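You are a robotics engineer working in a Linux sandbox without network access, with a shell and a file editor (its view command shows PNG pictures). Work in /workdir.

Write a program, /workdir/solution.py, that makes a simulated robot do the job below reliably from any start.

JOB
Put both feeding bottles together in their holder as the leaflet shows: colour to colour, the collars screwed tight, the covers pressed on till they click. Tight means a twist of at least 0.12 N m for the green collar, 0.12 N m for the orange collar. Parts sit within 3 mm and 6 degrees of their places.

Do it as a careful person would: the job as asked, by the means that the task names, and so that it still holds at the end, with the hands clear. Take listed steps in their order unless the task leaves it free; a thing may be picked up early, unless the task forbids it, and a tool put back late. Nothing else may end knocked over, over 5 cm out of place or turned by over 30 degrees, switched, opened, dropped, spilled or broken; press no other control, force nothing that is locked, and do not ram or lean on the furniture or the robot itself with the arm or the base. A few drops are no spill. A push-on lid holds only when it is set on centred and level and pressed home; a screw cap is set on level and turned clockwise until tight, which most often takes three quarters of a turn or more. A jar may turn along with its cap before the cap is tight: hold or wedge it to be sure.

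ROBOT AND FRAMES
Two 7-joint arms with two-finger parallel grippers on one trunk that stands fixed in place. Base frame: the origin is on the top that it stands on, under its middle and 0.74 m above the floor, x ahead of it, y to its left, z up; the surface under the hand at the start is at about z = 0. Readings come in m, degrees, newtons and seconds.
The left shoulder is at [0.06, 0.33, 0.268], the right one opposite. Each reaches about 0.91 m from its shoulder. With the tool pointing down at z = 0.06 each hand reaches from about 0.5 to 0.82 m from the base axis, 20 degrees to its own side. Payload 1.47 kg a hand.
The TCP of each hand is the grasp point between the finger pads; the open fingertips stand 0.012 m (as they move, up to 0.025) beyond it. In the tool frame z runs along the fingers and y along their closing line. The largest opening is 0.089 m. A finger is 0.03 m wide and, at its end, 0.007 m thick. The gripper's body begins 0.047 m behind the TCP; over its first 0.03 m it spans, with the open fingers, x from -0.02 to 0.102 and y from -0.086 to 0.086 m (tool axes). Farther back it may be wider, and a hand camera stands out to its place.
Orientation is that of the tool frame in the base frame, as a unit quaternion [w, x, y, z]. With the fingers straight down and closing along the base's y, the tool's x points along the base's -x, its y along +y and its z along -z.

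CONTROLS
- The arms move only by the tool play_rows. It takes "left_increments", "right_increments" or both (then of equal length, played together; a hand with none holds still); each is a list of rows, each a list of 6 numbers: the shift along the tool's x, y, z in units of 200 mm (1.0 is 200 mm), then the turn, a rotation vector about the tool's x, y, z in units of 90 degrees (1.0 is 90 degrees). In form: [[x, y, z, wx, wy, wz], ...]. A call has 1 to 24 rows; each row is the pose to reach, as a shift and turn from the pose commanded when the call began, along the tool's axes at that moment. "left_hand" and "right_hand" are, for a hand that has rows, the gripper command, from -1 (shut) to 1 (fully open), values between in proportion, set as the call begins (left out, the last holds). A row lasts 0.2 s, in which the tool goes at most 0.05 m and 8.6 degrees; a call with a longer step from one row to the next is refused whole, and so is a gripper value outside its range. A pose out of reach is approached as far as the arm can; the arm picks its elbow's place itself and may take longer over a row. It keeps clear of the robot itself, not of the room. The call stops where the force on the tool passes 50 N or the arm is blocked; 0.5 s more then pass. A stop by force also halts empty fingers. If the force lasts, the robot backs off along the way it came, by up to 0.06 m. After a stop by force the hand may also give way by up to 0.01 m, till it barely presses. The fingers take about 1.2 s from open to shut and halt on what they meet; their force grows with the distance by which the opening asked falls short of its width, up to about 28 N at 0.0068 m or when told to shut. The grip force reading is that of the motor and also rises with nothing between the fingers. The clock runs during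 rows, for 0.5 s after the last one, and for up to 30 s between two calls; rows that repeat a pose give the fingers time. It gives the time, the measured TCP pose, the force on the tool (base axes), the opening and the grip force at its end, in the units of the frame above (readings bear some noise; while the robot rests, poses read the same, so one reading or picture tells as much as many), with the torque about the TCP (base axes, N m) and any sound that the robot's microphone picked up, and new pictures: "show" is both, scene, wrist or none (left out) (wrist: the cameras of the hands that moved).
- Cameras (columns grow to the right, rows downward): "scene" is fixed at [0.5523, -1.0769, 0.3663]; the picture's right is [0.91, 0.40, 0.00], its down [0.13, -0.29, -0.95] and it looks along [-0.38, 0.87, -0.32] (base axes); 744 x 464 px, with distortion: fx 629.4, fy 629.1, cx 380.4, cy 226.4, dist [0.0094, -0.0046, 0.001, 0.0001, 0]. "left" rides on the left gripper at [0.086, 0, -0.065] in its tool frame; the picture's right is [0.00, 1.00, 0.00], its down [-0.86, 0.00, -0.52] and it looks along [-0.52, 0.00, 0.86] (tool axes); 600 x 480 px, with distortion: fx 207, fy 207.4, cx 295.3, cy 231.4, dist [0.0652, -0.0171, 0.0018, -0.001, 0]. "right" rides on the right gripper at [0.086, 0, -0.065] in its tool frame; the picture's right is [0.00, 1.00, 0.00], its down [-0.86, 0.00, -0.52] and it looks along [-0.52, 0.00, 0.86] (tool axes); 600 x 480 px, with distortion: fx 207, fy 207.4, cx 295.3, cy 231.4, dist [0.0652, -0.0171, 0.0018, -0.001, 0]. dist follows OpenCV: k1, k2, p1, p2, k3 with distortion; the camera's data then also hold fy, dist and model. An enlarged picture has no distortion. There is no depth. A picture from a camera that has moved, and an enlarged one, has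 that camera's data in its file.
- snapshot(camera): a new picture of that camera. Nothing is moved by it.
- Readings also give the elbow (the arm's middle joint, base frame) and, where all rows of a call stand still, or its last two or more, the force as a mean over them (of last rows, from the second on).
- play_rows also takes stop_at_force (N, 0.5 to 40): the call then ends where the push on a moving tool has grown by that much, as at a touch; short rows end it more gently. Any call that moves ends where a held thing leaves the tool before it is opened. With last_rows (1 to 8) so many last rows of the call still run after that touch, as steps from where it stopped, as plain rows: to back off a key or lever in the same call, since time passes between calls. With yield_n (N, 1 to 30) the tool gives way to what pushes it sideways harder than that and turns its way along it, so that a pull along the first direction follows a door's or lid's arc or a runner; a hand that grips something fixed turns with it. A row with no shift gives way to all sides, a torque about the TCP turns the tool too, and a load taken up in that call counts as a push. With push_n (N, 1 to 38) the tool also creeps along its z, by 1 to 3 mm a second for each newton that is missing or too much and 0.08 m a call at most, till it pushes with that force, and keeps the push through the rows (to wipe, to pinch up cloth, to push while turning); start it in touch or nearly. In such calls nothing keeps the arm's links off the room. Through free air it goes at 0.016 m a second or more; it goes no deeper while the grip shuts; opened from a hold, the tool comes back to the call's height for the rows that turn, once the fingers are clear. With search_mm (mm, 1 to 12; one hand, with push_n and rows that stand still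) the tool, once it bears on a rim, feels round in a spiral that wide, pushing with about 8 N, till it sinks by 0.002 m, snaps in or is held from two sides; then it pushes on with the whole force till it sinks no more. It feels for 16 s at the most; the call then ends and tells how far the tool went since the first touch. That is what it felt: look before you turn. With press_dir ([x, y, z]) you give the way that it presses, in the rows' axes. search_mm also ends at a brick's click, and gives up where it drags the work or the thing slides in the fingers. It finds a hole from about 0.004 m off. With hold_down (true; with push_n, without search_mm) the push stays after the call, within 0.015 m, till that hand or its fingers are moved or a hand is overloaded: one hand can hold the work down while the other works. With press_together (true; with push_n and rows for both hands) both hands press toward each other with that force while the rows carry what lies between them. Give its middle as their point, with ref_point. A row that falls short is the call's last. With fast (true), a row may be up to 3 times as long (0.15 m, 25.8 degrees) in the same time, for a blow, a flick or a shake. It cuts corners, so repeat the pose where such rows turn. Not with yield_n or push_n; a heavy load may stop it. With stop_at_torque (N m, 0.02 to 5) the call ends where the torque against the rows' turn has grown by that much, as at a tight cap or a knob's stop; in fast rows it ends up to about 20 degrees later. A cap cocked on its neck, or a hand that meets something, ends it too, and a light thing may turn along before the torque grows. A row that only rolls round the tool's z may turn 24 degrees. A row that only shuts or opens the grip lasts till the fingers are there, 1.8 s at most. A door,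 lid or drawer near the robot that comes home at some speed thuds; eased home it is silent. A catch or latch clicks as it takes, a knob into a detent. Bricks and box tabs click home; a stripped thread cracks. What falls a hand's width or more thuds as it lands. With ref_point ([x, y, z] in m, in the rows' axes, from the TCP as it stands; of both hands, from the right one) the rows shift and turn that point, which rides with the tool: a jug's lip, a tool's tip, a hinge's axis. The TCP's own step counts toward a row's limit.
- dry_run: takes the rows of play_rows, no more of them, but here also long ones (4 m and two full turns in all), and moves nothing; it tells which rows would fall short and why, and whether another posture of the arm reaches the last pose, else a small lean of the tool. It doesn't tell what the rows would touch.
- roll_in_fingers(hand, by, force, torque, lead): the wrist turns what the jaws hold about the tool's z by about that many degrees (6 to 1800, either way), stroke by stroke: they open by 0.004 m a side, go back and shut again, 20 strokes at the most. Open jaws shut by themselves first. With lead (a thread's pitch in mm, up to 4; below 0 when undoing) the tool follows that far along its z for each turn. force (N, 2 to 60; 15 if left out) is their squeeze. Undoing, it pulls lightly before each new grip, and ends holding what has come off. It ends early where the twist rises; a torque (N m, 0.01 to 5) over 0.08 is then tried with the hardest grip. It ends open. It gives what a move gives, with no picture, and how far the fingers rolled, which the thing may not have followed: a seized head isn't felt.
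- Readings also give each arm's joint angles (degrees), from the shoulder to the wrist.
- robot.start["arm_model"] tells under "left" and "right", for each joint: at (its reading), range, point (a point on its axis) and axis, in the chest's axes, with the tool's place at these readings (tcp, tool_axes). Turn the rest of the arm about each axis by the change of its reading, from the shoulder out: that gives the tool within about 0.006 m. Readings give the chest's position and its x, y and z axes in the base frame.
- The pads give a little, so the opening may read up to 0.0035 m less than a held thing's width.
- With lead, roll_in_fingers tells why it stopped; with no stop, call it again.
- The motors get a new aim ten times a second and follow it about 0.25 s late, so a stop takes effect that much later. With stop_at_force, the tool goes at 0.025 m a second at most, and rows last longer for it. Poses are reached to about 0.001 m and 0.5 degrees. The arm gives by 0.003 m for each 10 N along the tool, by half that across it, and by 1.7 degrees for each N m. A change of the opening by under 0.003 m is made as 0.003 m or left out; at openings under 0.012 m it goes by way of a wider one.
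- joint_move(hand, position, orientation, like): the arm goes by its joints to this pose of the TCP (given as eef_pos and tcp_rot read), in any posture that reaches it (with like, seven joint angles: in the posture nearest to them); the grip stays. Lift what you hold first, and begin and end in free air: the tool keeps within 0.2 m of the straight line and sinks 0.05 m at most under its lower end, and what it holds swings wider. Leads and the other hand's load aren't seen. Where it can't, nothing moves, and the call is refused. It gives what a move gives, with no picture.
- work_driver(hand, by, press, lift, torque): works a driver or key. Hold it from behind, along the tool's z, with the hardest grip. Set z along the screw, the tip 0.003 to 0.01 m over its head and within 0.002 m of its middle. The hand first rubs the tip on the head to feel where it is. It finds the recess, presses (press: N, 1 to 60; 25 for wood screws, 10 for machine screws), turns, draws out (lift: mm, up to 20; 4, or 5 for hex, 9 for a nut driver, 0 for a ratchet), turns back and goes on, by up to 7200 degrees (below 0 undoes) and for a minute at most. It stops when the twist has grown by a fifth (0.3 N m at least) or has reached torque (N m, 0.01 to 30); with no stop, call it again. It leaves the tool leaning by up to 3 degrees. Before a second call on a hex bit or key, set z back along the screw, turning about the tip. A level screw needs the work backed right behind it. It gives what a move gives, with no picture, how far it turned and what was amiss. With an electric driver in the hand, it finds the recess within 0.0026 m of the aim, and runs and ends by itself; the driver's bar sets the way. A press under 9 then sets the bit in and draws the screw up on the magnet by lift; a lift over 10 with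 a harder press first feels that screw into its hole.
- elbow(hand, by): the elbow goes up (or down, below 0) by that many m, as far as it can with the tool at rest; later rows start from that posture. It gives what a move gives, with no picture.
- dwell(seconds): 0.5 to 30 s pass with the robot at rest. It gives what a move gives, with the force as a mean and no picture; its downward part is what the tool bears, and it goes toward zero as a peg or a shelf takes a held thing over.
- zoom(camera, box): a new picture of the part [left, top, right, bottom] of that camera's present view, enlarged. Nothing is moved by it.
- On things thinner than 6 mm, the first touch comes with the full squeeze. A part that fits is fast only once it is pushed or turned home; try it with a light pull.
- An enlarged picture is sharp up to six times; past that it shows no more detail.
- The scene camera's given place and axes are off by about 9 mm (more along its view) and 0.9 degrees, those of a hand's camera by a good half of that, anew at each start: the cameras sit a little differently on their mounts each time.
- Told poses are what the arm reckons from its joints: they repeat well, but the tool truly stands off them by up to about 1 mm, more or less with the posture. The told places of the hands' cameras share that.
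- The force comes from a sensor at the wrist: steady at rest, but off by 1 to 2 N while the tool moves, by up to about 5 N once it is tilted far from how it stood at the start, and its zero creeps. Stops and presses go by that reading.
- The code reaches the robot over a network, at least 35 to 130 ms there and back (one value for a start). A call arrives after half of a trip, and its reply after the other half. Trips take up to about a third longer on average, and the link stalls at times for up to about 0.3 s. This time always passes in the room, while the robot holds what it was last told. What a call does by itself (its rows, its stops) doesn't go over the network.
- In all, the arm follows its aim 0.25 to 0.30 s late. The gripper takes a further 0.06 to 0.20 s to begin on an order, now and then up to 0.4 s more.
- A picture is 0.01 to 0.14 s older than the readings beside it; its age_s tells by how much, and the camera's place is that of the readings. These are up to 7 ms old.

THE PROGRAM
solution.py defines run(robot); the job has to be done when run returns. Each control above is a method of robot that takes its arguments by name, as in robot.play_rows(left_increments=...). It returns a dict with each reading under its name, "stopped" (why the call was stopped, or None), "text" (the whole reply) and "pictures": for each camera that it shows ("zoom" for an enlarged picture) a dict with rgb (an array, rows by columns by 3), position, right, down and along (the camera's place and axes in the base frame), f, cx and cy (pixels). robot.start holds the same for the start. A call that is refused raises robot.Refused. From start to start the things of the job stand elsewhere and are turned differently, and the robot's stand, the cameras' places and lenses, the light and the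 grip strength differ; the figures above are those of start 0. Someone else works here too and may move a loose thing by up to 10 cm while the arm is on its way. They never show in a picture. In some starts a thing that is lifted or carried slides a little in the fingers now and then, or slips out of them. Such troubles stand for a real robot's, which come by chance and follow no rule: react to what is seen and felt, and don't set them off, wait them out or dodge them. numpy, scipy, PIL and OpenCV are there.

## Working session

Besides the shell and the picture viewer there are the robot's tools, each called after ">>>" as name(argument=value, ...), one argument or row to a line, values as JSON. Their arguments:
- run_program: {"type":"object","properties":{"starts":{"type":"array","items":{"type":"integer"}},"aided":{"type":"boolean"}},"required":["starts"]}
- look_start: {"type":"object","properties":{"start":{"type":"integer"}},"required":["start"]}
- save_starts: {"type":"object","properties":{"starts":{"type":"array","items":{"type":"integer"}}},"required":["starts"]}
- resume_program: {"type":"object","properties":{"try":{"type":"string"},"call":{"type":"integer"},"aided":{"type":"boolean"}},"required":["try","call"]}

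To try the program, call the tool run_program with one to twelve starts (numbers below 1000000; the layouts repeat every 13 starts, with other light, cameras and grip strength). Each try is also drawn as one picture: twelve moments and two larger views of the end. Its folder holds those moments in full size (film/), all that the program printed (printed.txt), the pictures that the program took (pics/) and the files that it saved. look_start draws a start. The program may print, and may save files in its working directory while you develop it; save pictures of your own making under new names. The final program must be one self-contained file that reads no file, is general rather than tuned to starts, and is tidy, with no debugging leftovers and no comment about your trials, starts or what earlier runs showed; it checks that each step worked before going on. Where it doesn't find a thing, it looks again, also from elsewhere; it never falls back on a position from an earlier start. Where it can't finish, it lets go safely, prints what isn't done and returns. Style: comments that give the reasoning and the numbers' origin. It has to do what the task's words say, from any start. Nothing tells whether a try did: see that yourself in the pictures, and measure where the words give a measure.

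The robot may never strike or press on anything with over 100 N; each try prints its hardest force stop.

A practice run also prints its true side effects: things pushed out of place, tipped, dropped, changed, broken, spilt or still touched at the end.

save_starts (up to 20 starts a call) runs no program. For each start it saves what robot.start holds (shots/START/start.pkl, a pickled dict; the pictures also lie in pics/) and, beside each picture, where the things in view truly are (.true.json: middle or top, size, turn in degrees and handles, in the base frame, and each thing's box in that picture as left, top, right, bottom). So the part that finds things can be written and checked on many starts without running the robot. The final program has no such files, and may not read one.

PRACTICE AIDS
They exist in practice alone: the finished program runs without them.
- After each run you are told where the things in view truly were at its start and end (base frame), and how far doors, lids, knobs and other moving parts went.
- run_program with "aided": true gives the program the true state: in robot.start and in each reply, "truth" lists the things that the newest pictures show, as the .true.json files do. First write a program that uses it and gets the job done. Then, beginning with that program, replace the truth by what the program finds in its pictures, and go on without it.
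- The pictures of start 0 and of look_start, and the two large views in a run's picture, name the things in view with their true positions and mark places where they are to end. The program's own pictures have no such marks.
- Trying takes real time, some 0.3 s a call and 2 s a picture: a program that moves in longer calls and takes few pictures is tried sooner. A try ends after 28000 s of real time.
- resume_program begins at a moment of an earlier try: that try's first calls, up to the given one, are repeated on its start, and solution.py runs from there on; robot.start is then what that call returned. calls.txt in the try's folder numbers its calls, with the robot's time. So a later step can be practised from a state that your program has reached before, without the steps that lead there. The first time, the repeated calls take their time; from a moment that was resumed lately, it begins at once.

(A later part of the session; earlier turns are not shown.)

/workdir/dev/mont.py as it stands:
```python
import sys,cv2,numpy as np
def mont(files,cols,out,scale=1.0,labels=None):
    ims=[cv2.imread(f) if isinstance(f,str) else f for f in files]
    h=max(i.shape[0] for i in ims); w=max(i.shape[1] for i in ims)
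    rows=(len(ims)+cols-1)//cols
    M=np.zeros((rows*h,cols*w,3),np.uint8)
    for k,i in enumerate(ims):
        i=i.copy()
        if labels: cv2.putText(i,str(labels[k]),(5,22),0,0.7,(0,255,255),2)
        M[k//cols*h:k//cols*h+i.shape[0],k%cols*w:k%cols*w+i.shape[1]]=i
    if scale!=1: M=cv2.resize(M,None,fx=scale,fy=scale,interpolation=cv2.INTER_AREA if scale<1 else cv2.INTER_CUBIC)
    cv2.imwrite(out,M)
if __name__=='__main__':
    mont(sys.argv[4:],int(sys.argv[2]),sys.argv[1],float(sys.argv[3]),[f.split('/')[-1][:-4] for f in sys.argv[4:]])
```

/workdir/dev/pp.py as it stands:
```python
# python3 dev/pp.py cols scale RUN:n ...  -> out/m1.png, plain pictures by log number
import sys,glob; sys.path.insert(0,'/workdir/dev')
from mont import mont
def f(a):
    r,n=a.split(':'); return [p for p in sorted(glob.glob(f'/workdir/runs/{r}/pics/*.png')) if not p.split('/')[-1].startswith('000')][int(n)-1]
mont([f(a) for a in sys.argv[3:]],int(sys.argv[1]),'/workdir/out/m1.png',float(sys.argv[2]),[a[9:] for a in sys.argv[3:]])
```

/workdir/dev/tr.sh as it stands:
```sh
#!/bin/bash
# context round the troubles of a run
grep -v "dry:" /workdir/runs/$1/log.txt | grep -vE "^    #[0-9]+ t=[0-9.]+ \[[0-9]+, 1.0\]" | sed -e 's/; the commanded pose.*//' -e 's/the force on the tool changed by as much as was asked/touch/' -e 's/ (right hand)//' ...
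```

```bash
cd /workdir; cat dev/hl.sh; ls runs | tail -12; grep -n "" runs/029_start71/log.txt | grep -v "^[0-9]*:    #" | cut -c1-260 | sed -n '/collar/,$p' | tail -90
```

```text
#!/bin/bash
# high-level log
grep -vE "^    #|^  stroke|^  hold|^  measure|^  stack" /workdir/runs/$1/log.txt | sed -e 's/ of the / /g' -e 's/the //g' -e 's/; commanded pose.*//' -e 's/  */ /g' | cut -c1-${2:-170}
028_start64
028_start65
028_start66
029_start65
029_start67
029_start68
029_start69
029_start70
029_start71
029_start72
029_start73
029_start74
275:pick_standing green collar #341
277:  measure green collar pic84 moved=[ 0.4 -0. ] score=0.69 err=[-0.7 -0.9  0. ] tilt=0
280:  measure green collar pic85 moved=[0.1 0.1] score=0.69 err=[-0.6 -0.8  0. ] tilt=0
288:TESTDROP green collar share 0.37 at [   7.8 -140.6  176.2]
289:  TROUBLE TEST drop
291:look_round  #358
299:  found ['socg [116, -200]', 'soco [185, -287]', 'colo [373, -472]', 'covg [107, 43]', 'covo [412, -388]'] missing ['green collar']
300:search_for green collar #370
303:  inspect green collar pics[92, 93] at [ -28. -168.   10.] -> mid [ -12.1 -158.    12.1] tilt 178 to 165 s=0.58 7s true [ -11. -157.   11.] tilt 180
304:pick_fallen green collar #376
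314:set_down green collar #386
345:  TROUBLE no free spot for the green collar
347:set_down green collar #437
378:  TROUBLE no free spot for the green collar
380:look_round  #488
388:  found ['socg [435, -437]', 'soco [419, -337]', 'colo [373, -472]', 'covg [107, 43]', 'covo [412, -388]'] missing ['green collar']
389:set_down green collar #500
396:  inspect green collar pics[99, 100] at [ 280.1 -314.4   23.9] -> mid [ 281.7 -314.2   24.5] tilt 90 to 94 s=0.56 5s true [ 282. -313.   24.] tilt 90
397:pick_fallen green collar #512
402:set_down green collar #517
409:  inspect green collar pics[101, 102] at [ 274.8 -374.9   17.8] -> mid [ 275.  -375.5   10.8] tilt 0 to 150 s=0.70 4s true [ 276. -375.   11.] tilt 0
410:pick_standing green collar #528
412:  measure green collar pic103 moved=[-0.1 -0.1] score=0.70 err=[-1.1 -0.6  0. ] tilt=0
415:  measure green collar pic104 moved=[0.  0.3] score=0.64 err=[-1.1 -0.2  0. ] tilt=0
417:put green collar #537
419:  TROUBLE the teat of the green bottle is not where it was
420:  stack teat of the green bottle pic106 moved=[-11.    5.1] scores=[0.04, 0.02] top=[-0.1  0.1] err=[ 237.6 -146.4    0. ] tilt=0
422:look_round  #541
430:  found ['socg [435, -437]', 'soco [419, -337]', 'colo [373, -472]', 'covg [107, 43]', 'covo [412, -388]'] missing ['green collar']
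431:put green collar #553
434:  TROUBLE the teat of the green bottle is not where it was
435:  stack vent tube of the green bottle pic112 moved=[9.2 1.8] scores=[0.18, 0.15] top=[-0.9  0.6] err=[ 257.9 -148.7    0. ] tilt=0
437:look_round  #558
445:  found ['socg [435, -437]', 'soco [419, -337]', 'colo [373, -472]', 'covg [107, 43]', 'covo [412, -388]'] missing ['teat of the green bottle', 'green collar']
446:set_down green collar #570
451:search_for teat of the green bottle #575
454:  inspect teat of the green bottle pics[118, 119] at [ 196. -264.   90.] -> mid [ 173.5 -277.4   89. ] tilt 164 to 109 s=0.21 7s true [ 186. -285.  144.] tilt 0
457:  inspect: nothing at [ 434.7 -436.5  135. ] [120, 121] [([0.116, -0.199, 0.144], 0), ([0.186, -0.285, 0.144], 0)]
462:  inspect teat of the green bottle pics[122, 123] at [ 148. -280.  110.] -> mid [ 183.  -289.9  108.6] tilt 165 to -128 s=0.53 7s true [ 186. -285.  144.] tilt 0
463:pick_fallen teat of the green bottle #595
468:set_down teat of the green bottle #600
476:  inspect teat of the green bottle pics[124, 125] at [ 277.7 -366.9   14.9] -> mid [ 282.9 -338.8   11.1] tilt 111 to 78 s=0.45 8s true [ 284. -338.   12.] tilt 114
477:pick_fallen teat of the green bottle #613
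482:set_down teat of the green bottle #618
489:  inspect teat of the green bottle pics[126, 127] at [ 279.1 -348.1   29.4] -> mid [ 280.5 -332.4   18.4] tilt 88 to 85 s=0.47 8s true [ 281. -331.   16.] tilt 95
490:pick_fallen teat of the green bottle #629
495:set_down teat of the green bottle #634
497:  TROUBLE the part slipped out of the fingers
499:look_round  #637
507:  found ['socg [335, -454]', 'soco [389, -546]', 'colo [373, -472]', 'covg [107, 43]', 'covo [412, -388]'] missing ['teat of the green bottle', 'green collar']
508:search_for teat of the green bottle #649
511:  inspect teat of the green bottle pics[133, 134] at [ 292. -324.   10.] -> mid [ 292.6 -316.    11.3] tilt 109 to 89 s=0.64 3s true [ 293. -315.   10.] tilt 108
512:pick_fallen teat of the green bottle #655
517:set_down teat of the green bottle #660
525:  inspect teat of the green bottle pics[135, 136] at [ 278.4 -283.4   22.9] -> mid [ 282.8 -282.9   21.4] tilt 0 to 37 s=0.77 4s true [ 283. -282.   21.] tilt 0
526:pick_standing teat of the green bottle #672
528:  measure teat of the green bottle pic137 moved=[-0.2  0.2] score=0.78 err=[-0.4 -0.7  0. ] tilt=0
531:  measure teat of the green bottle pic138 moved=[-0.  -0.3] score=0.71 err=[-0.5 -1.   0. ] tilt=0
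533:put teat of the green bottle #681
535:  TROUBLE the vent tube of the green bottle is not where it was
536:  stack vent tube of the green bottle pic140 moved=[-6.2  6.9] scores=[0.04, 0.02] top=[-0.8  0.3] err=[ 49.5 -56.4  40. ] tilt=87
538:look_round  #685
546:  found ['socg [335, -454]', 'soco [389, -546]', 'colo [373, -472]', 'covg [107, 43]', 'covo [412, -388]'] missing ['teat of the green bottle', 'green collar']
547:Traceback (most recent call last):
548:  File "solution.py", line 1945, in run
549:    else: _run(robot)
550:          ~~~~^^^^^^^
551:  File "solution.py", line 1802, in run
552:    job.work()
553:    ~~~~~~~~^^
554:  File "solution.py", line 1772, in work
555:    self.advance(part)
556:    ~~~~~~~~~~~~^^^^^^
557:  File "solution.py", line 1916, in advance
558:    if self.arm.state['clock'] > DEV.get('clock', 800): raise Stop('clock')
559:                                                        ^^^^^^^^^^^^^^^^^^^
560:<run_path>.Stop: clock
561:
```

```bash
cd /workdir; python3 dev/pp.py 3 0.7 029_start71:94 029_start71:95 029_start71:96 029_start71:97 029_start71:98; for d in runs/02[5-9]*; do echo "$d: $(grep -o "'socg \[[^]]*\]'" $d/log.txt | uniq | tr '\n' ' ')"; done | cut -c1-200; ls runs/029_start71
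```

```text
runs/025_start40: 'socg [195, -276]' 'socg [200, -282]' 'socg [199, -281]' 'socg [200, -280]' 
runs/025_start41: 'socg [238, -292]' 'socg [236, -297]' 'socg [234, -297]' 
runs/025_start42: 'socg [179, -248]' 'socg [182, -252]' 
runs/025_start44: 'socg [227, -254]' 'socg [224, -256]' 
runs/025_start45: 'socg [119, -208]' 'socg [118, -201]' 'socg [115, -201]' 
runs/025_start46: 'socg [165, -259]' 'socg [169, -257]' 'socg [172, -262]' 'socg [172, -263]' 
runs/026_start43: 'socg [212, -238]' 'socg [218, -241]' 'socg [216, -241]' 'socg [218, -241]' 'socg [219, -241]' 'socg [220, -241]' 
runs/026_start47: 'socg [230, -278]' 'socg [231, -282]' 'socg [230, -283]' 
runs/026_start48: 'socg [183, -259]' 'socg [182, -266]' 'socg [184, -266]' 
runs/026_start49: 'socg [213, -256]' 'socg [214, -257]' 'socg [215, -257]' 'socg [282, -344]' 'socg [282, -343]' 'socg [283, -343]' 'socg [283, -342]' 'socg [284, -344]' 
runs/026_start50: 'socg [216, -237]' 'socg [220, -240]' 'socg [220, -239]' 'socg [220, -238]' 
runs/026_start51: 'socg [304, -363]' 'socg [307, -367]' 'socg [308, -367]' 'socg [338, -399]' 'socg [338, -400]' 'socg [338, -398]' 
runs/027_start52: 'socg [220, -291]' 'socg [219, -293]' 'socg [222, -290]' 'socg [224, -290]' 
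runs/027_start53: 'socg [193, -284]' 'socg [200, -283]' 'socg [200, -282]' 
runs/027_start54: 'socg [240, -294]' 'socg [236, -298]' 'socg [238, -297]' 'socg [237, -298]' 'socg [236, -299]' 'socg [236, -295]' 
runs/027_start57: 'socg [222, -258]' 'socg [223, -259]' 'socg [225, -259]' 'socg [225, -258]' 
runs/027_start58: 'socg [105, -199]' 'socg [116, -200]' 'socg [115, -198]' 'socg [115, -197]' 
runs/027_start60: 'socg [231, -282]' 'socg [229, -281]' 'socg [230, -282]' 
runs/027_start61: 'socg [184, -260]' 'socg [180, -264]' 'socg [180, -266]' 
runs/027_start62: 'socg [215, -263]' 'socg [216, -258]' 'socg [217, -258]' 'socg [219, -261]' 
runs/027_start63: 'socg [223, -235]' 'socg [217, -240]' 'socg [217, -241]' 
runs/028_start53: 'socg [194, -283]' 'socg [200, -284]' 'socg [199, -282]' 
runs/028_start54: 'socg [238, -294]' 'socg [235, -297]' 'socg [237, -298]' 'socg [237, -297]' 
runs/028_start55: 'socg [174, -249]' 'socg [178, -255]' 'socg [179, -254]' 'socg [178, -255]' 'socg [178, -253]' 
runs/028_start56: 'socg [220, -235]' 'socg [216, -242]' 'socg [217, -242]' 'socg [216, -241]' 
runs/028_start58: 'socg [108, -197]' 'socg [116, -201]' 'socg [115, -200]' 'socg [119, -199]' 
runs/028_start59: 'socg [166, -261]' 'socg [169, -263]' 'socg [170, -263]' 
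runs/028_start64: 'socg [301, -361]' 'socg [306, -367]' 'socg [308, -368]' 'socg [307, -368]' 
runs/028_start65: 'socg [217, -292]' 'socg [219, -286]' 'socg [218, -293]' 
runs/028_start66: 'socg [203, -274]' 'socg [204, -284]' 'socg [204, -282]' 'socg [207, -281]' 
runs/029_start65: 'socg [217, -292]' 'socg [217, -294]' 'socg [218, -292]' 'socg [221, -291]' 
runs/029_start67: 'socg [242, -290]' 'socg [237, -297]' 'socg [234, -297]' 'socg [236, -300]' 'socg [237, -300]' 'socg [238, -300]' 
runs/029_start68: 'socg [176, -254]' 'socg [179, -253]' 'socg [180, -254]' 'socg [180, -253]' 'socg [180, -252]' 
runs/029_start69: 'socg [218, -238]' 'socg [216, -242]' 'socg [215, -241]' 'socg [216, -241]' 
runs/029_start70: 'socg [232, -258]' 'socg [224, -258]' 'socg [226, -257]' 'socg [226, -258]' 
runs/029_start71: 'socg [115, -200]' 'socg [116, -201]' 'socg [116, -200]' 'socg [435, -437]' 'socg [335, -454]' 
runs/029_start72: 'socg [187, -262]' 'socg [162, -264]' 
runs/029_start73: 'socg [226, -273]' 'socg [230, -281]' 'socg [229, -281]' 'socg [229, -279]' 
runs/029_start74: 'socg [181, -265]' 'socg [182, -267]' 'socg [182, -264]' 
calls.txt
film
film.png
log.pkl
log.txt
pics
printed.txt
solution.py
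states.pkl
```

View /workdir/out/m1.png

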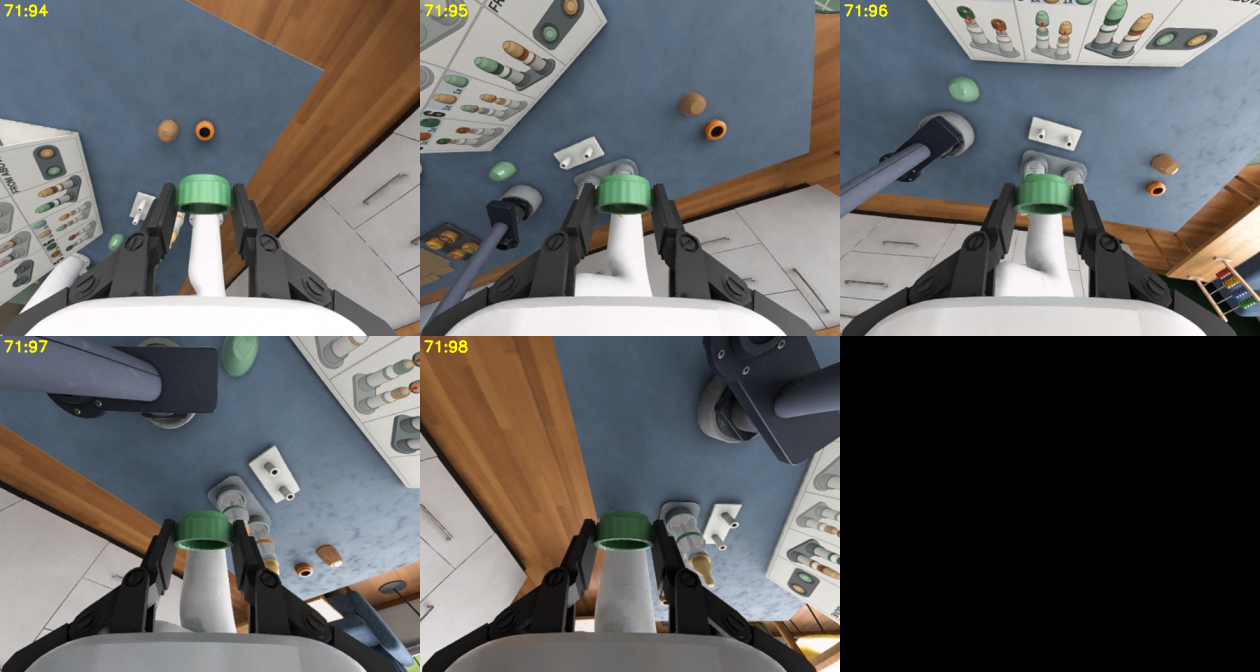

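```bash
cd /workdir; dev/hl.sh 026_start49 150 | head -24; echo; dev/hl.sh 026_start51 150 | head -14; echo ======70; dev/hl.sh 029_start70 200 | head -120
```

```text
look_round #1
 found ['socg [213, -256]', 'soco [283, -342]', 'botg [178, -103]', 'boto [487, -381]', 'veng [334, -208]', 'veno [395, -240]', 'teag [80, -211]', 'te
 found ['socg [214, -257]', 'soco [282, -344]', 'botg [180, -103]', 'boto [488, -379]', 'veng [338, -210]', 'veno [400, -243]', 'teag [83, -210]', 'te
 camera [-1. 4.3 -4.1] [0.53, 0.41, -0.33]
pick_standing green bottle #31
put green bottle #61
pick_standing orange bottle #71
put orange bottle #80
pick_standing vent tube green bottle #89
put vent tube green bottle #98
pick_standing vent tube orange bottle #107
TESTDROP vent tube orange bottle share 1.02 at [ 282.8 -343.7 253.5]
 TROUBLE TEST drop
look_round #121
 found ['socg [215, -257]', 'soco [282, -344]', 'teag [83, -210]', 'teao [346, -408]', 'colg [5, -174]', 'colo [331, -595]', 'covg [175, 1]', 'covo [3
search_for vent tube orange bottle #133
 inspect vent tube orange bottle pics[] at [ 284. -344. 120.] -> mid [ 269. -350. 81.5] tilt 0 to 0 s=0.00 0s true [ 282. -345. 83.] tilt 0
 inspect vent tube orange bottle pics[38, 39] at [ 248. -332. 90.] -> mid [ 230.4 -316.6 69.6] tilt 76 to -33 s=0.15 4s true [ 282. -345. 83.] tilt 0
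 inspect vent tube orange bottle pics[40, 41] at [ 282.1 -343.7 118. ] -> mid [ 281.9 -344.8 83.5] tilt 0 to 134 s=0.64 4s true [ 282. -345. 83.] tilt
pick_standing teat green bottle #145
TESTDROP teat green bottle share 0.29 at [ 104.5 -187.7 178.4]
 TROUBLE TEST drop
look_round #159
 found ['socg [215, -257]', 'soco [282, -344]', 'teao [346, -408]', 'colg [5, -174]', 'colo [331, -595]', 'covg [175, 1]', 'covo [380, -480]'] missing

look_round #1
 found ['socg [304, -363]', 'soco [334, -472]', 'botg [331, -162]', 'boto [503, -482]', 'veng [459, -276]', 'veno [483, -342]', 'teag [356, -247]', 't
 found ['socg [307, -367]', 'soco [337, -473]', 'botg [336, -161]', 'boto [508, -485]', 'veng [463, -275]', 'veno [487, -340]', 'teag [360, -247]', 't
 camera [-1.9 -5.6 -2. ] [-0.24, 0.42, 0.04]
pick_standing green bottle #32
put green bottle #41
pick_standing orange bottle #51
TESTDROP orange bottle share 0.90 at [ 337.7 -473.4 178. ]
 TROUBLE TEST drop
look_round #65
 found ['socg [308, -367]', 'soco [337, -473]', 'veng [463, -275]', 'veno [487, -340]', 'teag [360, -247]', 'teao [428, -535]', 'colg [41, -220]', 'co
search_for orange bottle #77
 inspect orange bottle pics[26, 27] at [ 120. -476. 20.] -> mid [ 146.3 -459.2 39. ] tilt 109 to -135 s=0.10 4s true [ 326. -480. 73.] tilt 13
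 inspect orange bottle pics[] at [-104. 112. 20.] -> mid [-119. 106. 61.1] tilt 0 to 0 s=0.00 0s true [ 308. -367. 64.] tilt 0
======70
look_round #1
 found ['socg [232, -258]', 'soco [277, -362]', 'botg [257, -81]', 'boto [450, -279]', 'veng [338, -144]', 'veno [384, -193]', 'teag [88, -207]', 'teao [347, -511]', 'colg [-37, -227]', 'colo [452, -4
 found ['socg [224, -258]', 'soco [271, -357]', 'botg [250, -84]', 'boto [447, -274]', 'veng [330, -141]', 'veno [375, -195]', 'teag [83, -213]', 'teao [341, -504]', 'colg [-36, -235]', 'colo [448, -4
 camera [-0.9 7.7 4.1] [0.39, -0.6, -0.18]
pick_standing green bottle #31
TESTDROP green bottle share 0.86 at [ 226.1 -256.8 178.3]
 TROUBLE TEST drop
look_round #45
 found ['socg [224, -258]', 'soco [271, -357]', 'boto [447, -274]', 'veng [330, -141]', 'veno [375, -195]', 'teag [83, -213]', 'teao [341, -504]', 'colg [-36, -235]', 'colo [448, -424]', 'covg [141, -
search_for green bottle #57
 inspect green bottle pics[20, 21] at [ 172. -260. 10.] -> mid [ 157.3 -273.5 26.2] tilt 90 to -81 s=0.68 6s true [ 157. -272. 26.] tilt 90
pick_fallen green bottle #63
 TROUBLE no way to take fallen green bottle
look_round #73
 found ['socg [224, -258]', 'soco [271, -357]', 'boto [447, -274]', 'veng [330, -141]', 'veno [375, -195]', 'teag [83, -213]', 'teao [341, -504]', 'colg [-36, -235]', 'colo [448, -424]', 'covg [141, -
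search_for green bottle #85
 inspect green bottle pics[27, 28] at [ 156. -264. 10.] -> mid [ 157.3 -273.2 27. ] tilt 90 to -81 s=0.67 6s true [ 157. -272. 26.] tilt 90
pick_fallen green bottle #91
 TROUBLE no way to take fallen green bottle
look_round #99
 found ['socg [224, -258]', 'soco [271, -357]', 'boto [447, -274]', 'veng [330, -141]', 'veno [375, -195]', 'teag [83, -213]', 'teao [341, -504]', 'colg [-36, -235]', 'colo [448, -424]', 'covg [141, -
search_for green bottle #111
 inspect green bottle pics[34, 35] at [ 132. -260. 10.] -> mid [ 157.5 -273.2 27. ] tilt 90 to -81 s=0.67 6s true [ 157. -272. 26.] tilt 90
pick_fallen green bottle #117
set_down green bottle #122
 inspect green bottle pics[36, 37] at [ 258.1 -500.4 27.3] -> mid [ 278.1 -487.3 26.4] tilt 90 to -126 s=0.63 11s true [ 278. -486. 26.] tilt 90
pick_fallen green bottle #134
set_down green bottle #139
 TROUBLE part slipped out fingers
look_round #142
 found ['socg [224, -258]', 'soco [271, -357]', 'boto [447, -274]', 'veng [330, -141]', 'veno [375, -195]', 'teag [83, -213]', 'teao [341, -504]', 'colg [-36, -235]', 'colo [448, -424]', 'covg [141, -
search_for green bottle #154
 inspect green bottle pics[43, 44] at [ 276. -424. 20.] -> mid [ 273.1 -478.7 26.2] tilt 90 to -124 s=0.65 9s true [ 273. -478. 26.] tilt 90
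pick_fallen green bottle #160
set_down green bottle #165
 inspect green bottle pics[45, 46] at [ 432.5 -600.2 79.6] -> mid [ 432.2 -601.7 56.3] tilt 0 to 121 s=0.65 14s true [ 432. -601. 56.] tilt 0
pick_standing green bottle #177
put green bottle #187
pick_standing orange bottle #197
put orange bottle #206
pick_standing vent tube green bottle #216
TESTDROP vent tube green bottle share 0.44 at [ 283.6 -205.1 238.7]
 TROUBLE TEST drop
look_round #229
 found ['socg [226, -257]', 'soco [272, -357]', 'veno [375, -195]', 'teag [83, -213]', 'teao [341, -504]', 'colg [-36, -235]', 'colo [448, -424]', 'covg [141, -51]', 'covo [520, -502]'] missing ['vent
search_for vent tube green bottle #241
 inspect vent tube green bottle pics[67, 68] at [ 296. -212. 10.] -> mid [ 320.1 -186.5 15.7] tilt 87 to -134 s=0.59 3s true [ 320. -186. 15.] tilt 87
pick_fallen vent tube green bottle #247
set_down vent tube green bottle #252
 inspect vent tube green bottle pics[69, 70] at [ 424. -335.3 17.3] -> mid [ 439.4 -303.7 12.1] tilt 81 to -114 s=0.60 3s true [ 439. -303. 11.] tilt 81
pick_fallen vent tube green bottle #264
find_vent_in_hand #269
put vent tube green bottle #270
pick_standing vent tube orange bottle #279
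put vent tube orange bottle #288
pick_standing teat green bottle #297
put teat green bottle #306
pick_standing teat orange bottle #315
TESTDROP teat orange bottle share 0.67 at [ 288.7 -378.3 197.6]
 TROUBLE TEST drop
look_round #328
 found ['socg [226, -258]', 'soco [272, -357]', 'colg [-36, -235]', 'colo [448, -424]', 'covg [141, -51]', 'covo [520, -502]'] missing ['teat orange bottle']
search_for teat orange bottle #340
 inspect teat orange bottle pics[95, 96] at [ 312. -396. 10.] -> mid [ 313.4 -385.7 16.1] tilt 96 to 96 s=0.65 3s true [ 313. -384. 15.] tilt 95
pick_fallen teat orange bottle #346
set_down teat orange bottle #351
 inspect teat orange bottle pics[97, 98] at [ 406.2 -582.3 13.3] -> mid [ 398.3 -577.7 11.2] tilt 104 to 145 s=0.65 4s true [ 397. -576. 10.] tilt 108
pick_fallen teat orange bottle #363
set_down teat orange bottle #368
 TROUBLE part slipped out fingers
look_round #371
 found ['socg [226, -258]', 'soco [272, -357]', 'colg [-36, -235]', 'colo [448, -424]', 'covg [141, -51]', 'covo [520, -502]'] missing ['teat orange bottle']
search_for teat orange bottle #383
 inspect teat orange bottle pics[104, 105] at [ 436. -592. 10.] -> mid [ 426.3 -588.4 11.5] tilt 104 to 159 s=0.65 3s true [ 425. -587. 10.] tilt 108
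pick_fallen teat orange bottle #389
 TROUBLE fingers missed teat orange bottle
look_round #396
 found ['socg [226, -258]', 'soco [272, -357]', 'colg [-36, -235]', 'colo [448, -424]', 'covg [141, -51]', 'covo [520, -502]'] missing ['teat orange bottle']
search_for teat orange bottle #408
 inspect teat orange bottle pics[111, 112] at [ 436. -592. 10.] -> mid [ 425.3 -588.9 11.8] tilt 108 to 158 s=0.76 3s true [ 425. -588. 10.] tilt 108
pick_fallen teat orange bottle #415
 TROUBLE fingers missed teat orange bottle
look_round #422
 found ['socg [226, -258]', 'soco [272, -357]', 'colg [-36, -235]', 'colo [448, -424]', 'covg [141, -51]', 'covo [520, -502]'] missing ['teat orange bottle']
search_for teat orange bottle #434
 inspect teat orange bottle pics[118, 119] at [ 432. -592. 10.] -> mid [ 424.4 -589.4 11.7] tilt 108 to 157 s=0.76 4s true [ 424. -588. 10.] tilt 108
pick_fallen teat orange bottle #441
set_down teat orange bottle #446
 inspect teat orange bottle pics[120, 121] at [ 462.1 -621.9 23.1] -> mid [ 456.9 -620.1 21.7] tilt 0 to -11 s=0.79 4s true [ 456. -619. 21.] tilt 0
pick_standing teat orange bottle #460
put teat orange bottle #469
pick_standing green collar #478
put green collar #487
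screw green collar #499
Traceback (most recent call last):
 File "solution.py", line 1945, in run
 else: _run(robot)
 ~~~~^^^^^^^
 File "solution.py", line 1802, in run
 job.work()
 ~~~~~~~~^^
 File "solution.py", line 1772, in work
 self.advance(part)
 ~~~~~~~~~~~~^^^^^^
 File "solution.py", line 1916, in advance
 if self.arm.state['clock'] > DEV.get('clock', 800): raise Stop('clock')
 ^^^^^^^^^^^^^^^^^^^
<run_path>.Stop: clock
```

```bash
cd /workdir; grep -n "" runs/029_start70/log.txt | sed -n '/pick_fallen teat of the orange bottle #346/,/pick_standing teat of the orange bottle #460/p' | grep -v "dry:" | cut -c1-230 | grep -vE "\[[0-9]+, 1.0\]" | head -60; echo; dev/tr.sh 029_start68 4 1 220 | grep -A6 -B6 "did not arrive" | head -50
```

```text
285:pick_fallen teat of the orange bottle #346
286:    #348 t=502.4 [4, 0.08] p=[ 317.  -409.2  134.7] tw=-66 ln=18.0 F=[0.2, -0.7, 0.2] T=-0.01 w=47.9 g=0.0 e=556  
287:    #349 t=503.6 [3] p=[ 315.1 -408.8   74. ] tw=-66 ln=18.3 F=[0.1, -0.4, 0.1] T=-0.01 w=47.9 g=0.1 e=565  
288:    #350 t=505.9 [8, 6] p=[ 316.3 -409.9   34.4] tw=-66 ln=17.6 F=[0.5, -0.2, 0.2] T=0.01 w=47.9 g=0.0 e=565  
289:    #351 t=507.2 [1, -0.29] p=[ 316.3 -410.    34.5] tw=-67 ln=17.6 F=[0.1, -0.4, 0.7] T=-0.01 w=31.6 g=1.6 e=565  
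290:set_down teat of the orange bottle #351
291:    #354 t=515.3 [21] p=[ 416.7 -587.9   94.3] tw=0 ln=4.2 F=[0.6, -0.6, 0.0] T=-0.01 w=31.6 g=1.4 e=550  
292:    #355 t=518.7 [13, 4] p=[ 415.5 -588.9   34. ] tw=1 ln=4.2 F=[0.5, -0.8, 0.4] T=-0.01 w=31.6 g=1.3 e=534 ['stopped in row 13 (right hand): the force on the tool changed by as much as was asked; the commanded pose now '] 
293:    #356 t=520.2 [1, 0.33] p=[ 415.4 -588.7   34.2] tw=1 ln=4.2 F=[0.7, -0.5, 0.0] T=-0.01 w=59.6 g=0.0 e=534  
294:    #357 t=521.8 [5] p=[ 415.5 -587.9  134.3] tw=0 ln=4.2 F=[0.6, -0.3, -0.1] T=-0.01 w=59.6 g=0.0 e=556  
297:  inspect teat of the orange bottle pics[97, 98] at [ 406.2 -582.3   13.3] -> mid [ 398.3 -577.7   11.2] tilt 104 to 145 s=0.65 4s true [ 397. -576.   10.] tilt 108
298:pick_fallen teat of the orange bottle #363
299:    #365 t=536.9 [12, 0.08] p=[ 401.6 -580.2  130.9] tw=1 ln=42.1 F=[0.4, -0.5, 0.3] T=0.01 w=48.4 g=0.1 e=563  
300:    #366 t=538.1 [3] p=[ 402.1 -580.1   70.7] tw=2 ln=41.9 F=[0.5, -0.5, 0.0] T=0.01 w=48.4 g=0.1 e=537  
301:    #367 t=540.4 [8, 6] p=[ 401.7 -579.9   31.5] tw=2 ln=42.0 F=[0.6, -0.5, 0.3] T=0.01 w=48.4 g=0.1 e=498  
302:    #368 t=541.6 [1, -0.29] p=[ 401.8 -579.8   31.6] tw=2 ln=42.1 F=[0.6, -0.5, 0.8] T=0.02 w=31.9 g=1.5 e=498  
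303:set_down teat of the orange bottle #368
304:    #370 t=545.0 DROP at p=[ 402.2 -580.3  150.2] w=31.6 heard=None
305:  TROUBLE the part slipped out of the fingers
306:    #371 t=547.1 [] p=[ 402.2 -580.3  150.1] tw=2 ln=38.1 F=[0.2, -0.4, 0.3] T=0.02 w=31.6 g=0.0 e=565  
307:look_round  #371
308:    #372 t=548.7 [5] p=[ 401.7 -579.4  340.2] tw=2 ln=38.1 F=[0.9, -0.5, 0.1] T=-0.01 w=31.6 g=0.0 e=530  
309:    #373 t=550.6 [] p=[ 386.8 -482.4  360.4] tw=-0 ln=0.4 F=[0.9, -1.2, 0.0] T=0.0 w=31.6 g=0.1 e=559  
315:  found ['socg [226, -258]', 'soco [272, -357]', 'colg [-36, -235]', 'colo [448, -424]', 'covg [141, -51]', 'covo [520, -502]'] missing ['teat of the orange bottle']
316:search_for teat of the orange bottle #383
319:  inspect teat of the orange bottle pics[104, 105] at [ 436. -592.   10.] -> mid [ 426.3 -588.4   11.5] tilt 104 to 159 s=0.65 3s true [ 425. -587.   10.] tilt 108
320:pick_fallen teat of the orange bottle #389
321:    #391 t=579.9 [14, 0.08] p=[ 427.7 -588.3  130.1] tw=14 ln=48.2 F=[0.8, -0.5, 0.2] T=0.01 w=47.6 g=0.0 e=554  
322:    #392 t=581.2 [3] p=[ 428.4 -589.6   70.1] tw=14 ln=48.1 F=[1.1, -0.6, 0.5] T=0.02 w=47.6 g=0.0 e=521  
323:    #393 t=583.4 [8, 6] p=[ 428.2 -588.7   30.9] tw=14 ln=47.8 F=[0.5, -0.5, 0.3] T=0.02 w=47.6 g=0.0 e=489  
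324:    #394 t=585.2 [1, -0.29] p=[ 428.1 -588.8   30.9] tw=14 ln=47.7 F=[0.6, -0.1, 0.7] T=0.0 w=31.6 g=0.5 e=489  
325:    #395 t=586.4 [1, 0.07] p=[ 427.9 -588.7   30.5] tw=14 ln=47.6 F=[0.7, -0.4, 0.2] T=0.01 w=47.6 g=0.0 e=489  
326:  TROUBLE the fingers missed the teat of the orange bottle
327:    #396 t=588.5 [] p=[ 427.9 -588.8   30.6] tw=14 ln=47.6 F=[0.6, -0.6, 0.4] T=0.03 w=47.6 g=0.1 e=489  
328:look_round  #396
329:    #397 t=590.6 [7] p=[ 426.6 -589.5  340.1] tw=14 ln=47.8 F=[0.4, -0.6, 0.2] T=0.03 w=47.6 g=0.1 e=562  
330:    #398 t=594.2 [] p=[ 386.5 -482.   360.2] tw=0 ln=0.3 F=[0.5, -0.7, 0.1] T=-0.01 w=47.6 g=0.1 e=559  
336:  found ['socg [226, -258]', 'soco [272, -357]', 'colg [-36, -235]', 'colo [448, -424]', 'covg [141, -51]', 'covo [520, -502]'] missing ['teat of the orange bottle']
337:search_for teat of the orange bottle #408
341:  inspect teat of the orange bottle pics[111, 112] at [ 436. -592.   10.] -> mid [ 425.3 -588.9   11.8] tilt 108 to 158 s=0.76 3s true [ 425. -588.   10.] tilt 108
342:pick_fallen teat of the orange bottle #415
343:    #417 t=622.5 [8, 0.08] p=[ 428.6 -590.   129.9] tw=13 ln=48.1 F=[0.8, -0.4, -0.1] T=0.0 w=47.6 g=0.0 e=555  
344:    #418 t=623.7 [3] p=[ 428.3 -590.9   70.3] tw=13 ln=48.1 F=[0.7, -0.6, 0.0] T=0.03 w=47.6 g=0.0 e=521  
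345:    #419 t=626.0 [8, 6] p=[ 428.7 -590.4   30.5] tw=13 ln=48.1 F=[0.5, -0.8, 0.1] T=0.05 w=47.6 g=0.1 e=487  
346:    #420 t=627.2 [1, -0.29] p=[ 428.9 -590.2   30.6] tw=13 ln=47.8 F=[0.5, -0.2, 0.1] T=0.0 w=32.5 g=1.0 e=488  
347:    #421 t=628.5 [1, 0.07] p=[ 428.9 -590.2   30.5] tw=13 ln=47.8 F=[0.3, -0.3, -0.1] T=0.01 w=47.3 g=0.0 e=488  
348:  TROUBLE the fingers missed the teat of the orange bottle
349:    #422 t=630.6 [] p=[ 428.9 -590.2   30.5] tw=13 ln=47.8 F=[0.3, -0.3, -0.1] T=0.01 w=47.3 g=0.1 e=488  
350:look_round  #422
351:    #423 t=632.7 [7] p=[ 426.6 -590.4  340.3] tw=13 ln=48.1 F=[0.5, -0.5, 0.6] T=0.02 w=47.3 g=0.1 e=562  
352:    #424 t=637.2 [] p=[ 386.2 -482.6  360.6] tw=0 ln=0.2 F=[0.6, -0.7, 0.0] T=-0.02 w=47.3 g=0.0 e=559  
358:  found ['socg [226, -258]', 'soco [272, -357]', 'colg [-36, -235]', 'colo [448, -424]', 'covg [141, -51]', 'covo [520, -502]'] missing ['teat of the orange bottle']
359:search_for teat of the orange bottle #434
363:  inspect teat of the orange bottle pics[118, 119] at [ 432. -592.   10.] -> mid [ 424.4 -589.4   11.7] tilt 108 to 157 s=0.76 4s true [ 424. -588.   10.] tilt 108
364:pick_fallen teat of the orange bottle #441
365:    #443 t=665.7 [8, 0.08] p=[ 432.5 -587.4  137.9] tw=-152 ln=29.9 F=[0.7, -0.7, 0.0] T=-0.01 w=47.6 g=0.0 e=564  
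366:    #444 t=667.1 [3] p=[ 432.8 -589.2   77.8] tw=-151 ln=29.9 F=[0.6, -0.8, 0.0] T=0.0 w=47.6 g=0.0 e=551  
367:    #445 t=669.4 [8, 6] p=[ 432.8 -586.5   37.9] tw=-152 ln=30.0 F=[0.6, -0.4, -0.2] T=-0.01 w=47.6 g=0.2 e=533  
368:    #446 t=670.6 [1, -0.29] p=[ 432.7 -586.4   37.8] tw=-152 ln=29.9 F=[0.4, -0.6, -0.3] T=0.0 w=32.5 g=2.0 e=533  
369:set_down teat of the orange bottle #446

    #80 t=70.2 [] p=[ 217.5 -213.7  225.1] tw=-5 ln=32.2 F=[-0.6, -0.2, -0.4] T=0.01 w=60.0 g=0.0 e=555  
--
    #103 t=107.0 [1, -1.0] p=[195.9 -68.8  35.5] tw=-113 ln=29.9 F=[0.3, 0.5, 0.3] T=-0.03 w=50.5 g=26.5 e=402  
set_down green bottle #103
    #105 t=113.5 [22] p=[239.5  -3.5 199.8] tw=-48 ln=22.9 F=[0.0, -0.4, -0.5] T=-0.02 w=50.5 g=26.8 e=563  
    #106 t=116.1 [12] p=[271.7  37.7 199.9] tw=-4 ln=57.7 F=[-0.9, 0.3, -1.0] T=0.12 w=50.5 g=27.0 e=413 ['right hand out of reach, approached as far as the arm can: row 10 (row 10: the arm would meet the other arm; s'] 
  TROUBLE the arm did not arrive (out of reach)
    #107 t=118.2 [] p=[271.6  37.7 200.1] tw=-4 ln=57.5 F=[-1.0, 0.2, -0.7] T=0.12 w=50.5 g=26.6 e=413  
set_down green bottle #107
    #109 t=121.4 [6] p=[237.5  57.7 199.7] tw=-2 ln=59.7 F=[-1.2, 0.2, -0.8] T=0.15 w=50.5 g=26.7 e=274 ['right hand out of reach, approached as far as the arm can: row 3 (row 3: the arm would meet the other arm; sho'] 
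  TROUBLE the arm did not arrive (out of reach)
    #110 t=123.5 [] p=[237.7  57.6 199.9] tw=-2 ln=59.5 F=[-1.3, 0.2, -0.8] T=0.17 w=50.5 g=27.0 e=274  
--
  measure teat of the green bottle pic54 moved=[ 0.1 -0.1] score=0.67 err=[ 0.3 -1.2  0. ] tilt=0
    #231 t=259.1 [1, -0.48] p=[ 143.9 -125.9   30.3] tw=1 ln=4.8 F=[-0.1, -0.1, -0.1] T=0.01 w=23.9 g=2.9 e=551  
put teat of the green bottle #232
    #234 t=261.9 DROP at p=[ 185.1 -187.3  192.7] w=22.4 heard=thud
```

```bash
cd /workdir; sed -n 304,346p runs/029_start71/log.txt | cut -c1-150 | awk '{ $1=""; print }' | sed -e 's/row [0-9]*//g; s/[0-9.]* m//g' | sort | uniq -c | sort -rn | head -12; sed -n 305,313p runs/029_start71/log.txt | cut -c1-150; sed -n 389,396p runs/029_start71/log.txt | cut -c1-150; echo ==== 69; dev/hl.sh 029_start69 220 | sed -n '/pick_standing green collar/,$p' | head -40;  echo ==== 74; dev/hl.sh 029_start74 220 | sed -n '/pick_standing green cover/,$p' | head -14
```

```text
      3  dry: : , 4, 5, 6, 7, 8, 9, 10, 11, 12, 13, 14, 15, 16 (: the arm wouldeet the robot's body; short by  and
      2  dry: : , 4, 5, 6, 7, 8, 9, 10, 11, 12, 13, 14, 15, 16, 17 (: the arm wouldeet the robot's body; short by 
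      1  t=453.3 [] p=[ -18.7 -152. 30.9] tw=26 ln=29.7 F=[0.4, 0.0, 0.4] T=-0.02 w=46.7 g=26.7 e=485
      1  t=444.6 [1, -1.0] p=[ -18.7 -152. 30.9] tw=26 ln=29.7 F=[0.6, 0.1, 0.2] T=-0.04 w=46.7 g=27.6 e=485
      1  t=442.7 [11, 6] p=[ -18.5 -152.1 30.7] tw=26 ln=29.7 F=[0.5, 0.1, 0.1] T=-0.03 w=60.0 g=0.1 e=485
      1  t=439.9 [3] p=[ -18.3 -152.9 81.3] tw=26 ln=30.5 F=[0.3, 0.1, 0.1] T=-0.03 w=60.0 g=0.1 e=478
      1  t=438.7 [9, 0.34] p=[ -19.1 -151.9 131.5] tw=26 ln=29.7 F=[0.5, 0.0, 0.3] T=-0.03 w=60.0 g=0.2 e=468
      1  no free spot for the green collar
      1  green collar #386
      1  green collar #376
      1  dry: : , 6, 7 (: the arm wouldeet the robot's body; short by  and 0.0 degrees; no clear posture reaches th
      1  dry: : , 5, 6, 7, 8, 9 (: the arm wouldeet the robot's body; short by  and 7.0 degrees; no clear posture r
    #377 dry: : row 4, 5, 6, 7, 8, 9 (row 4: the arm would meet the robot's body; short by 0.005 m and 7.0 degrees; no clear posture r
    #378 dry: : row 4, 5, 6, 7, 8 (row 4: the arm would meet the robot's body; short by 0.008 m and 8.0 degrees; no clear posture reac
    #379 dry: : row 5, 6, 7 (row 5: the arm would meet the robot's body; short by 0.005 m and 0.0 degrees; no clear posture reaches th
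    #380 dry: : row 4, 5, 6, 7, 8, 9 (row 4: the arm would meet the robot's body; short by 0.009 m and 13.0 degrees; another posture o
    #381 dry: : row 4, 5, 6, 7, 8 (row 4: the arm would meet the robot's body; short by 0.009 m and 10.0 degrees; no clear posture rea
    #383 t=438.7 [9, 0.34] p=[ -19.1 -151.9  131.5] tw=26 ln=29.7 F=[0.5, 0.0, 0.3] T=-0.03 w=60.0 g=0.2 e=468  
    #384 t=439.9 [3] p=[ -18.3 -152.9   81.3] tw=26 ln=30.5 F=[0.3, 0.1, 0.1] T=-0.03 w=60.0 g=0.1 e=478  
    #385 t=442.7 [11, 6] p=[ -18.5 -152.1   30.7] tw=26 ln=29.7 F=[0.5, 0.1, 0.1] T=-0.03 w=60.0 g=0.1 e=485  
    #386 t=444.6 [1, -1.0] p=[ -18.7 -152.    30.9] tw=26 ln=29.7 F=[0.6, 0.1, 0.2] T=-0.04 w=46.7 g=27.6 e=485  
set_down green collar #500
    #503 t=487.4 [17] p=[ 279.6 -333.2   90.3] tw=95 ln=60.1 F=[0.7, 0.5, -0.5] T=0.03 w=46.7 g=26.9 e=485  
    #504 t=490.8 [13, 4] p=[ 281.8 -333.1   32.7] tw=95 ln=60.4 F=[0.2, 0.3, 1.4] T=-0.01 w=46.7 g=27.0 e=460 ['stopped in row 13 (right hand): the fo
    #505 t=492.0 [1, 0.59] p=[ 281.8 -333.1   32.7] tw=95 ln=60.3 F=[0.3, 0.3, 0.1] T=0.0 w=70.8 g=0.0 e=460  
    #506 t=493.8 [5] p=[ 281.8 -333.2  132.6] tw=95 ln=60.1 F=[0.3, 0.4, 0.1] T=-0.03 w=70.8 g=0.0 e=491  
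    #508 t=495.6 [6, 1.0] p=[ 280.  -314.   200.4] tw=70 ln=0.3 F=[0.5, 0.3, -0.1] T=-0.01 w=88.8 g=0.0 e=483  
    #511 t=498.6 [11, 1.0] p=[ 280.3 -314.8  200. ] tw=-70 ln=0.3 F=[0.6, 0.0, 0.0] T=-0.01 w=88.8 g=0.0 e=459  
  inspect green collar pics[99, 100] at [ 280.1 -314.4   23.9] -> mid [ 281.7 -314.2   24.5] tilt 90 to 94 s=0.56 5s true [ 282. -313.   24.] tilt 90
==== 69
pick_standing green collar #201
 TROUBLE no way to take green collar
look_round #349
 found ['socg [215, -241]', 'soco [282, -328]', 'colg [10, -91]', 'colo [399, -518]', 'covg [112, -13]', 'covo [444, -427]'] missing []
pick_standing green collar #361
 TROUBLE no way to take green collar
look_round #509
 found ['socg [215, -241]', 'soco [282, -328]', 'colo [399, -518]', 'covg [112, -13]', 'covo [444, -427]'] missing ['green collar']
search_for green collar #521
 inspect green collar pics[68] at [ 16. -80. 10.] -> mid [ 10.7 -90.6 11.5] tilt 1 to -66 s=0.68 2s true [ 12. -91. 11.] tilt 0
pick_standing green collar #536
put green collar #551
screw green collar #560
pick_standing orange collar #590
TESTDROP orange collar share 0.73 at [ 302.2 -343.9 212.1]
 TROUBLE TEST drop
look_round #603
 found ['socg [216, -241]', 'soco [282, -328]', 'covg [112, -13]', 'covo [444, -427]'] missing ['orange collar']
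search_for orange collar #615
 inspect orange collar pics[85, 86] at [ 328. -392. 10.] -> mid [ 334.7 -382.5 11.2] tilt 1 to -25 s=0.72 3s true [ 336. -383. 11.] tilt 0
pick_standing orange collar #621
put orange collar #630
screw orange collar #639
pick_standing green cover #665
 TROUBLE fingers met something at green cover
look_round #672
 found ['socg [216, -241]', 'soco [283, -328]', 'covg [112, -14]', 'covo [444, -427]'] missing []
pick_standing green cover #684
put green cover #693
press green cover #702
pick_standing orange cover #710
put orange cover #719
press orange cover #728
==== 74
pick_standing green cover #361
TESTDROP green cover share 0.28 at [ 57.4 -144.2 162.1]
 TROUBLE TEST drop
look_round #374
 found ['socg [182, -264]', 'soco [261, -342]', 'covo [313, -453]'] missing ['green cover']
search_for green cover #386
 inspect green cover pics[86, 87] at [ 188. -100. 10.] -> mid [203.3 -96.6 23.3] tilt 0 to 101 s=0.60 6s true [203. -96. 23.] tilt 0
pick_standing green cover #392
 TROUBLE no way to take green cover
look_round #406
 found ['socg [182, -264]', 'soco [261, -342]', 'covo [313, -453]'] missing ['green cover']
search_for green cover #418
 inspect green cover pics[93, 94] at [188. -96. 10.] -> mid [203.2 -96.6 23.3] tilt 0 to 138 s=0.60 6s true [203. -96. 23.] tilt 0
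pick_standing green cover #424
```

```bash
cd /workdir; awk '/pick_standing green collar/{c++} c==1' runs/029_start69/log.txt | grep dry | sed -e 's/.*dry://; s/row [0-9]*//g; s/[0-9.]* m//g; s/[0-9.]* degrees//g' | sort | uniq -c | sort -rn | head;  awk '/pick_standing green collar/{c++} c==3' runs/029_start69/log.txt | grep -v dry | head -8 | cut -c1-170; for d in runs/02[5-8]_start{43,56}; do [ -d $d ] && awk '/pick_standing green collar/{c++} c==1' $d/log.txt | awk '/dry/{n++; next} {print n, $0; n=0}' | head -4 | cut -c1-150; done; grep -h "\[1, -0.48\]" runs/029*/log.txt | grep -o "g=[0-9.]*" | tr '\n' ' '
```

```text
     15  : , 10, 11, 12 (: joint 1, 2 at its end (1 is at the shoulder); short by  and ; another post
     12  : , 9, 10 (: the arm wouldeet the robot's body; short by  and ; no clear posture reaches t
     12  : , 10, 11 (: the arm wouldeet the robot's body; short by  and ; no clear posture reaches 
      9  : , 9, 10 (: joint 1, 2 at its end (1 is at the shoulder); short by  and ; no clear posture
      9  : , 8, 9, 10 (: joint 1, 2 at its end (1 is at the shoulder); short by  and ; no clear postu
      6  : , 9, 10, 11 (: joint 1, 2 at its end (1 is at the shoulder); short by  and ; no clear post
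      6  : , 9, 10, 11 (: joint 1, 2 at its end (1 is at the shoulder); short by  and ; another postur
      6  : , 8, 9, 10 (: the arm wouldeet the robot's body; short by  and ; no clear posture reache
      6  : , 8, 9 (: the arm wouldeet the robot's body; short by  and ; no clear posture reaches th
      6  : , 8, 9 (: the arm wouldeet the robot's body; short by  and ; no clear posture reaches t
pick_standing green collar #536
    #545 t=298.0 [9, 0.5] p=[ 11.1 -90.8 150.5] tw=-45 ln=0.3 F=[-0.1, 0.2, -0.4] T=-0.02 w=66.7 g=0.0 e=405  
  measure green collar pic69 moved=[ 0.  -0.5] score=0.70 err=[-1.3 -0.1  0. ] tilt=0
    #547 t=300.3 [5] p=[ 10.4 -91.4  55. ] tw=-45 ln=0.3 F=[-0.4, -0.1, 0.0] T=-0.01 w=66.7 g=0.0 e=535  
    #548 t=302.1 [6, 6] p=[ 10.3 -90.7  26.6] tw=-45 ln=0.3 F=[-0.2, 0.2, -0.4] T=0.0 w=66.7 g=0.0 e=556  
  measure green collar pic70 moved=[-0.5  0.4] score=0.64 err=[-1.7  0.3  0. ] tilt=0
    #550 t=304.5 [1, -1.0] p=[ 10.3 -91.1  26.3] tw=-45 ln=0.3 F=[-0.4, 0.1, -0.1] T=-0.01 w=45.6 g=27.3 e=557  
put green collar #551
 pick_standing green collar #240
4     #247 t=292.0 [11, 0.5] p=[ 10.2 -91.7 149.7] tw=-45 ln=0.3 F=[-0.2, -0.2, 0.1] T=-0.02 w=66.8 g=0.0  
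0   measure green collar pic70 moved=[-0.3  0. ] score=0.69 err=[-1.   0.4  0. ] tilt=0
0     #249 t=293.6 [4] p=[ 10.7 -90.2  55.3] tw=-45 ln=0.0 F=[0.1, 0.0, 0.2] T=-0.01 w=66.8 g=0.0  
 pick_standing green collar #179
4     #186 t=195.6 [11, 0.5] p=[ 11.3 -93.1 151.2] tw=-45 ln=0.2 F=[0.0, 0.0, 0.1] T=0.01 w=66.4 g=0.0 e=446  
0   measure green collar pic58 moved=[0.5 0.2] score=0.69 err=[-0.1 -1.1  0. ] tilt=0
0     #188 t=197.8 [5] p=[ 11.5 -92.2  55.2] tw=-45 ln=0.1 F=[-0.2, 0.2, 0.1] T=0.0 w=66.4 g=0.0 e=534  
g=3.0 g=3.7 g=2.6 g=3.4 g=3.6 g=2.9 g=18.3 g=2.7 g=3.8 g=3.5 g=2.6 g=3.7 g=2.1 g=3.1 g=2.4 g=2.6 g=3.3 g=2.4 g=2.9 g=2.7 g=2.7 g=2.8 g=2.7 g=4.5 
```

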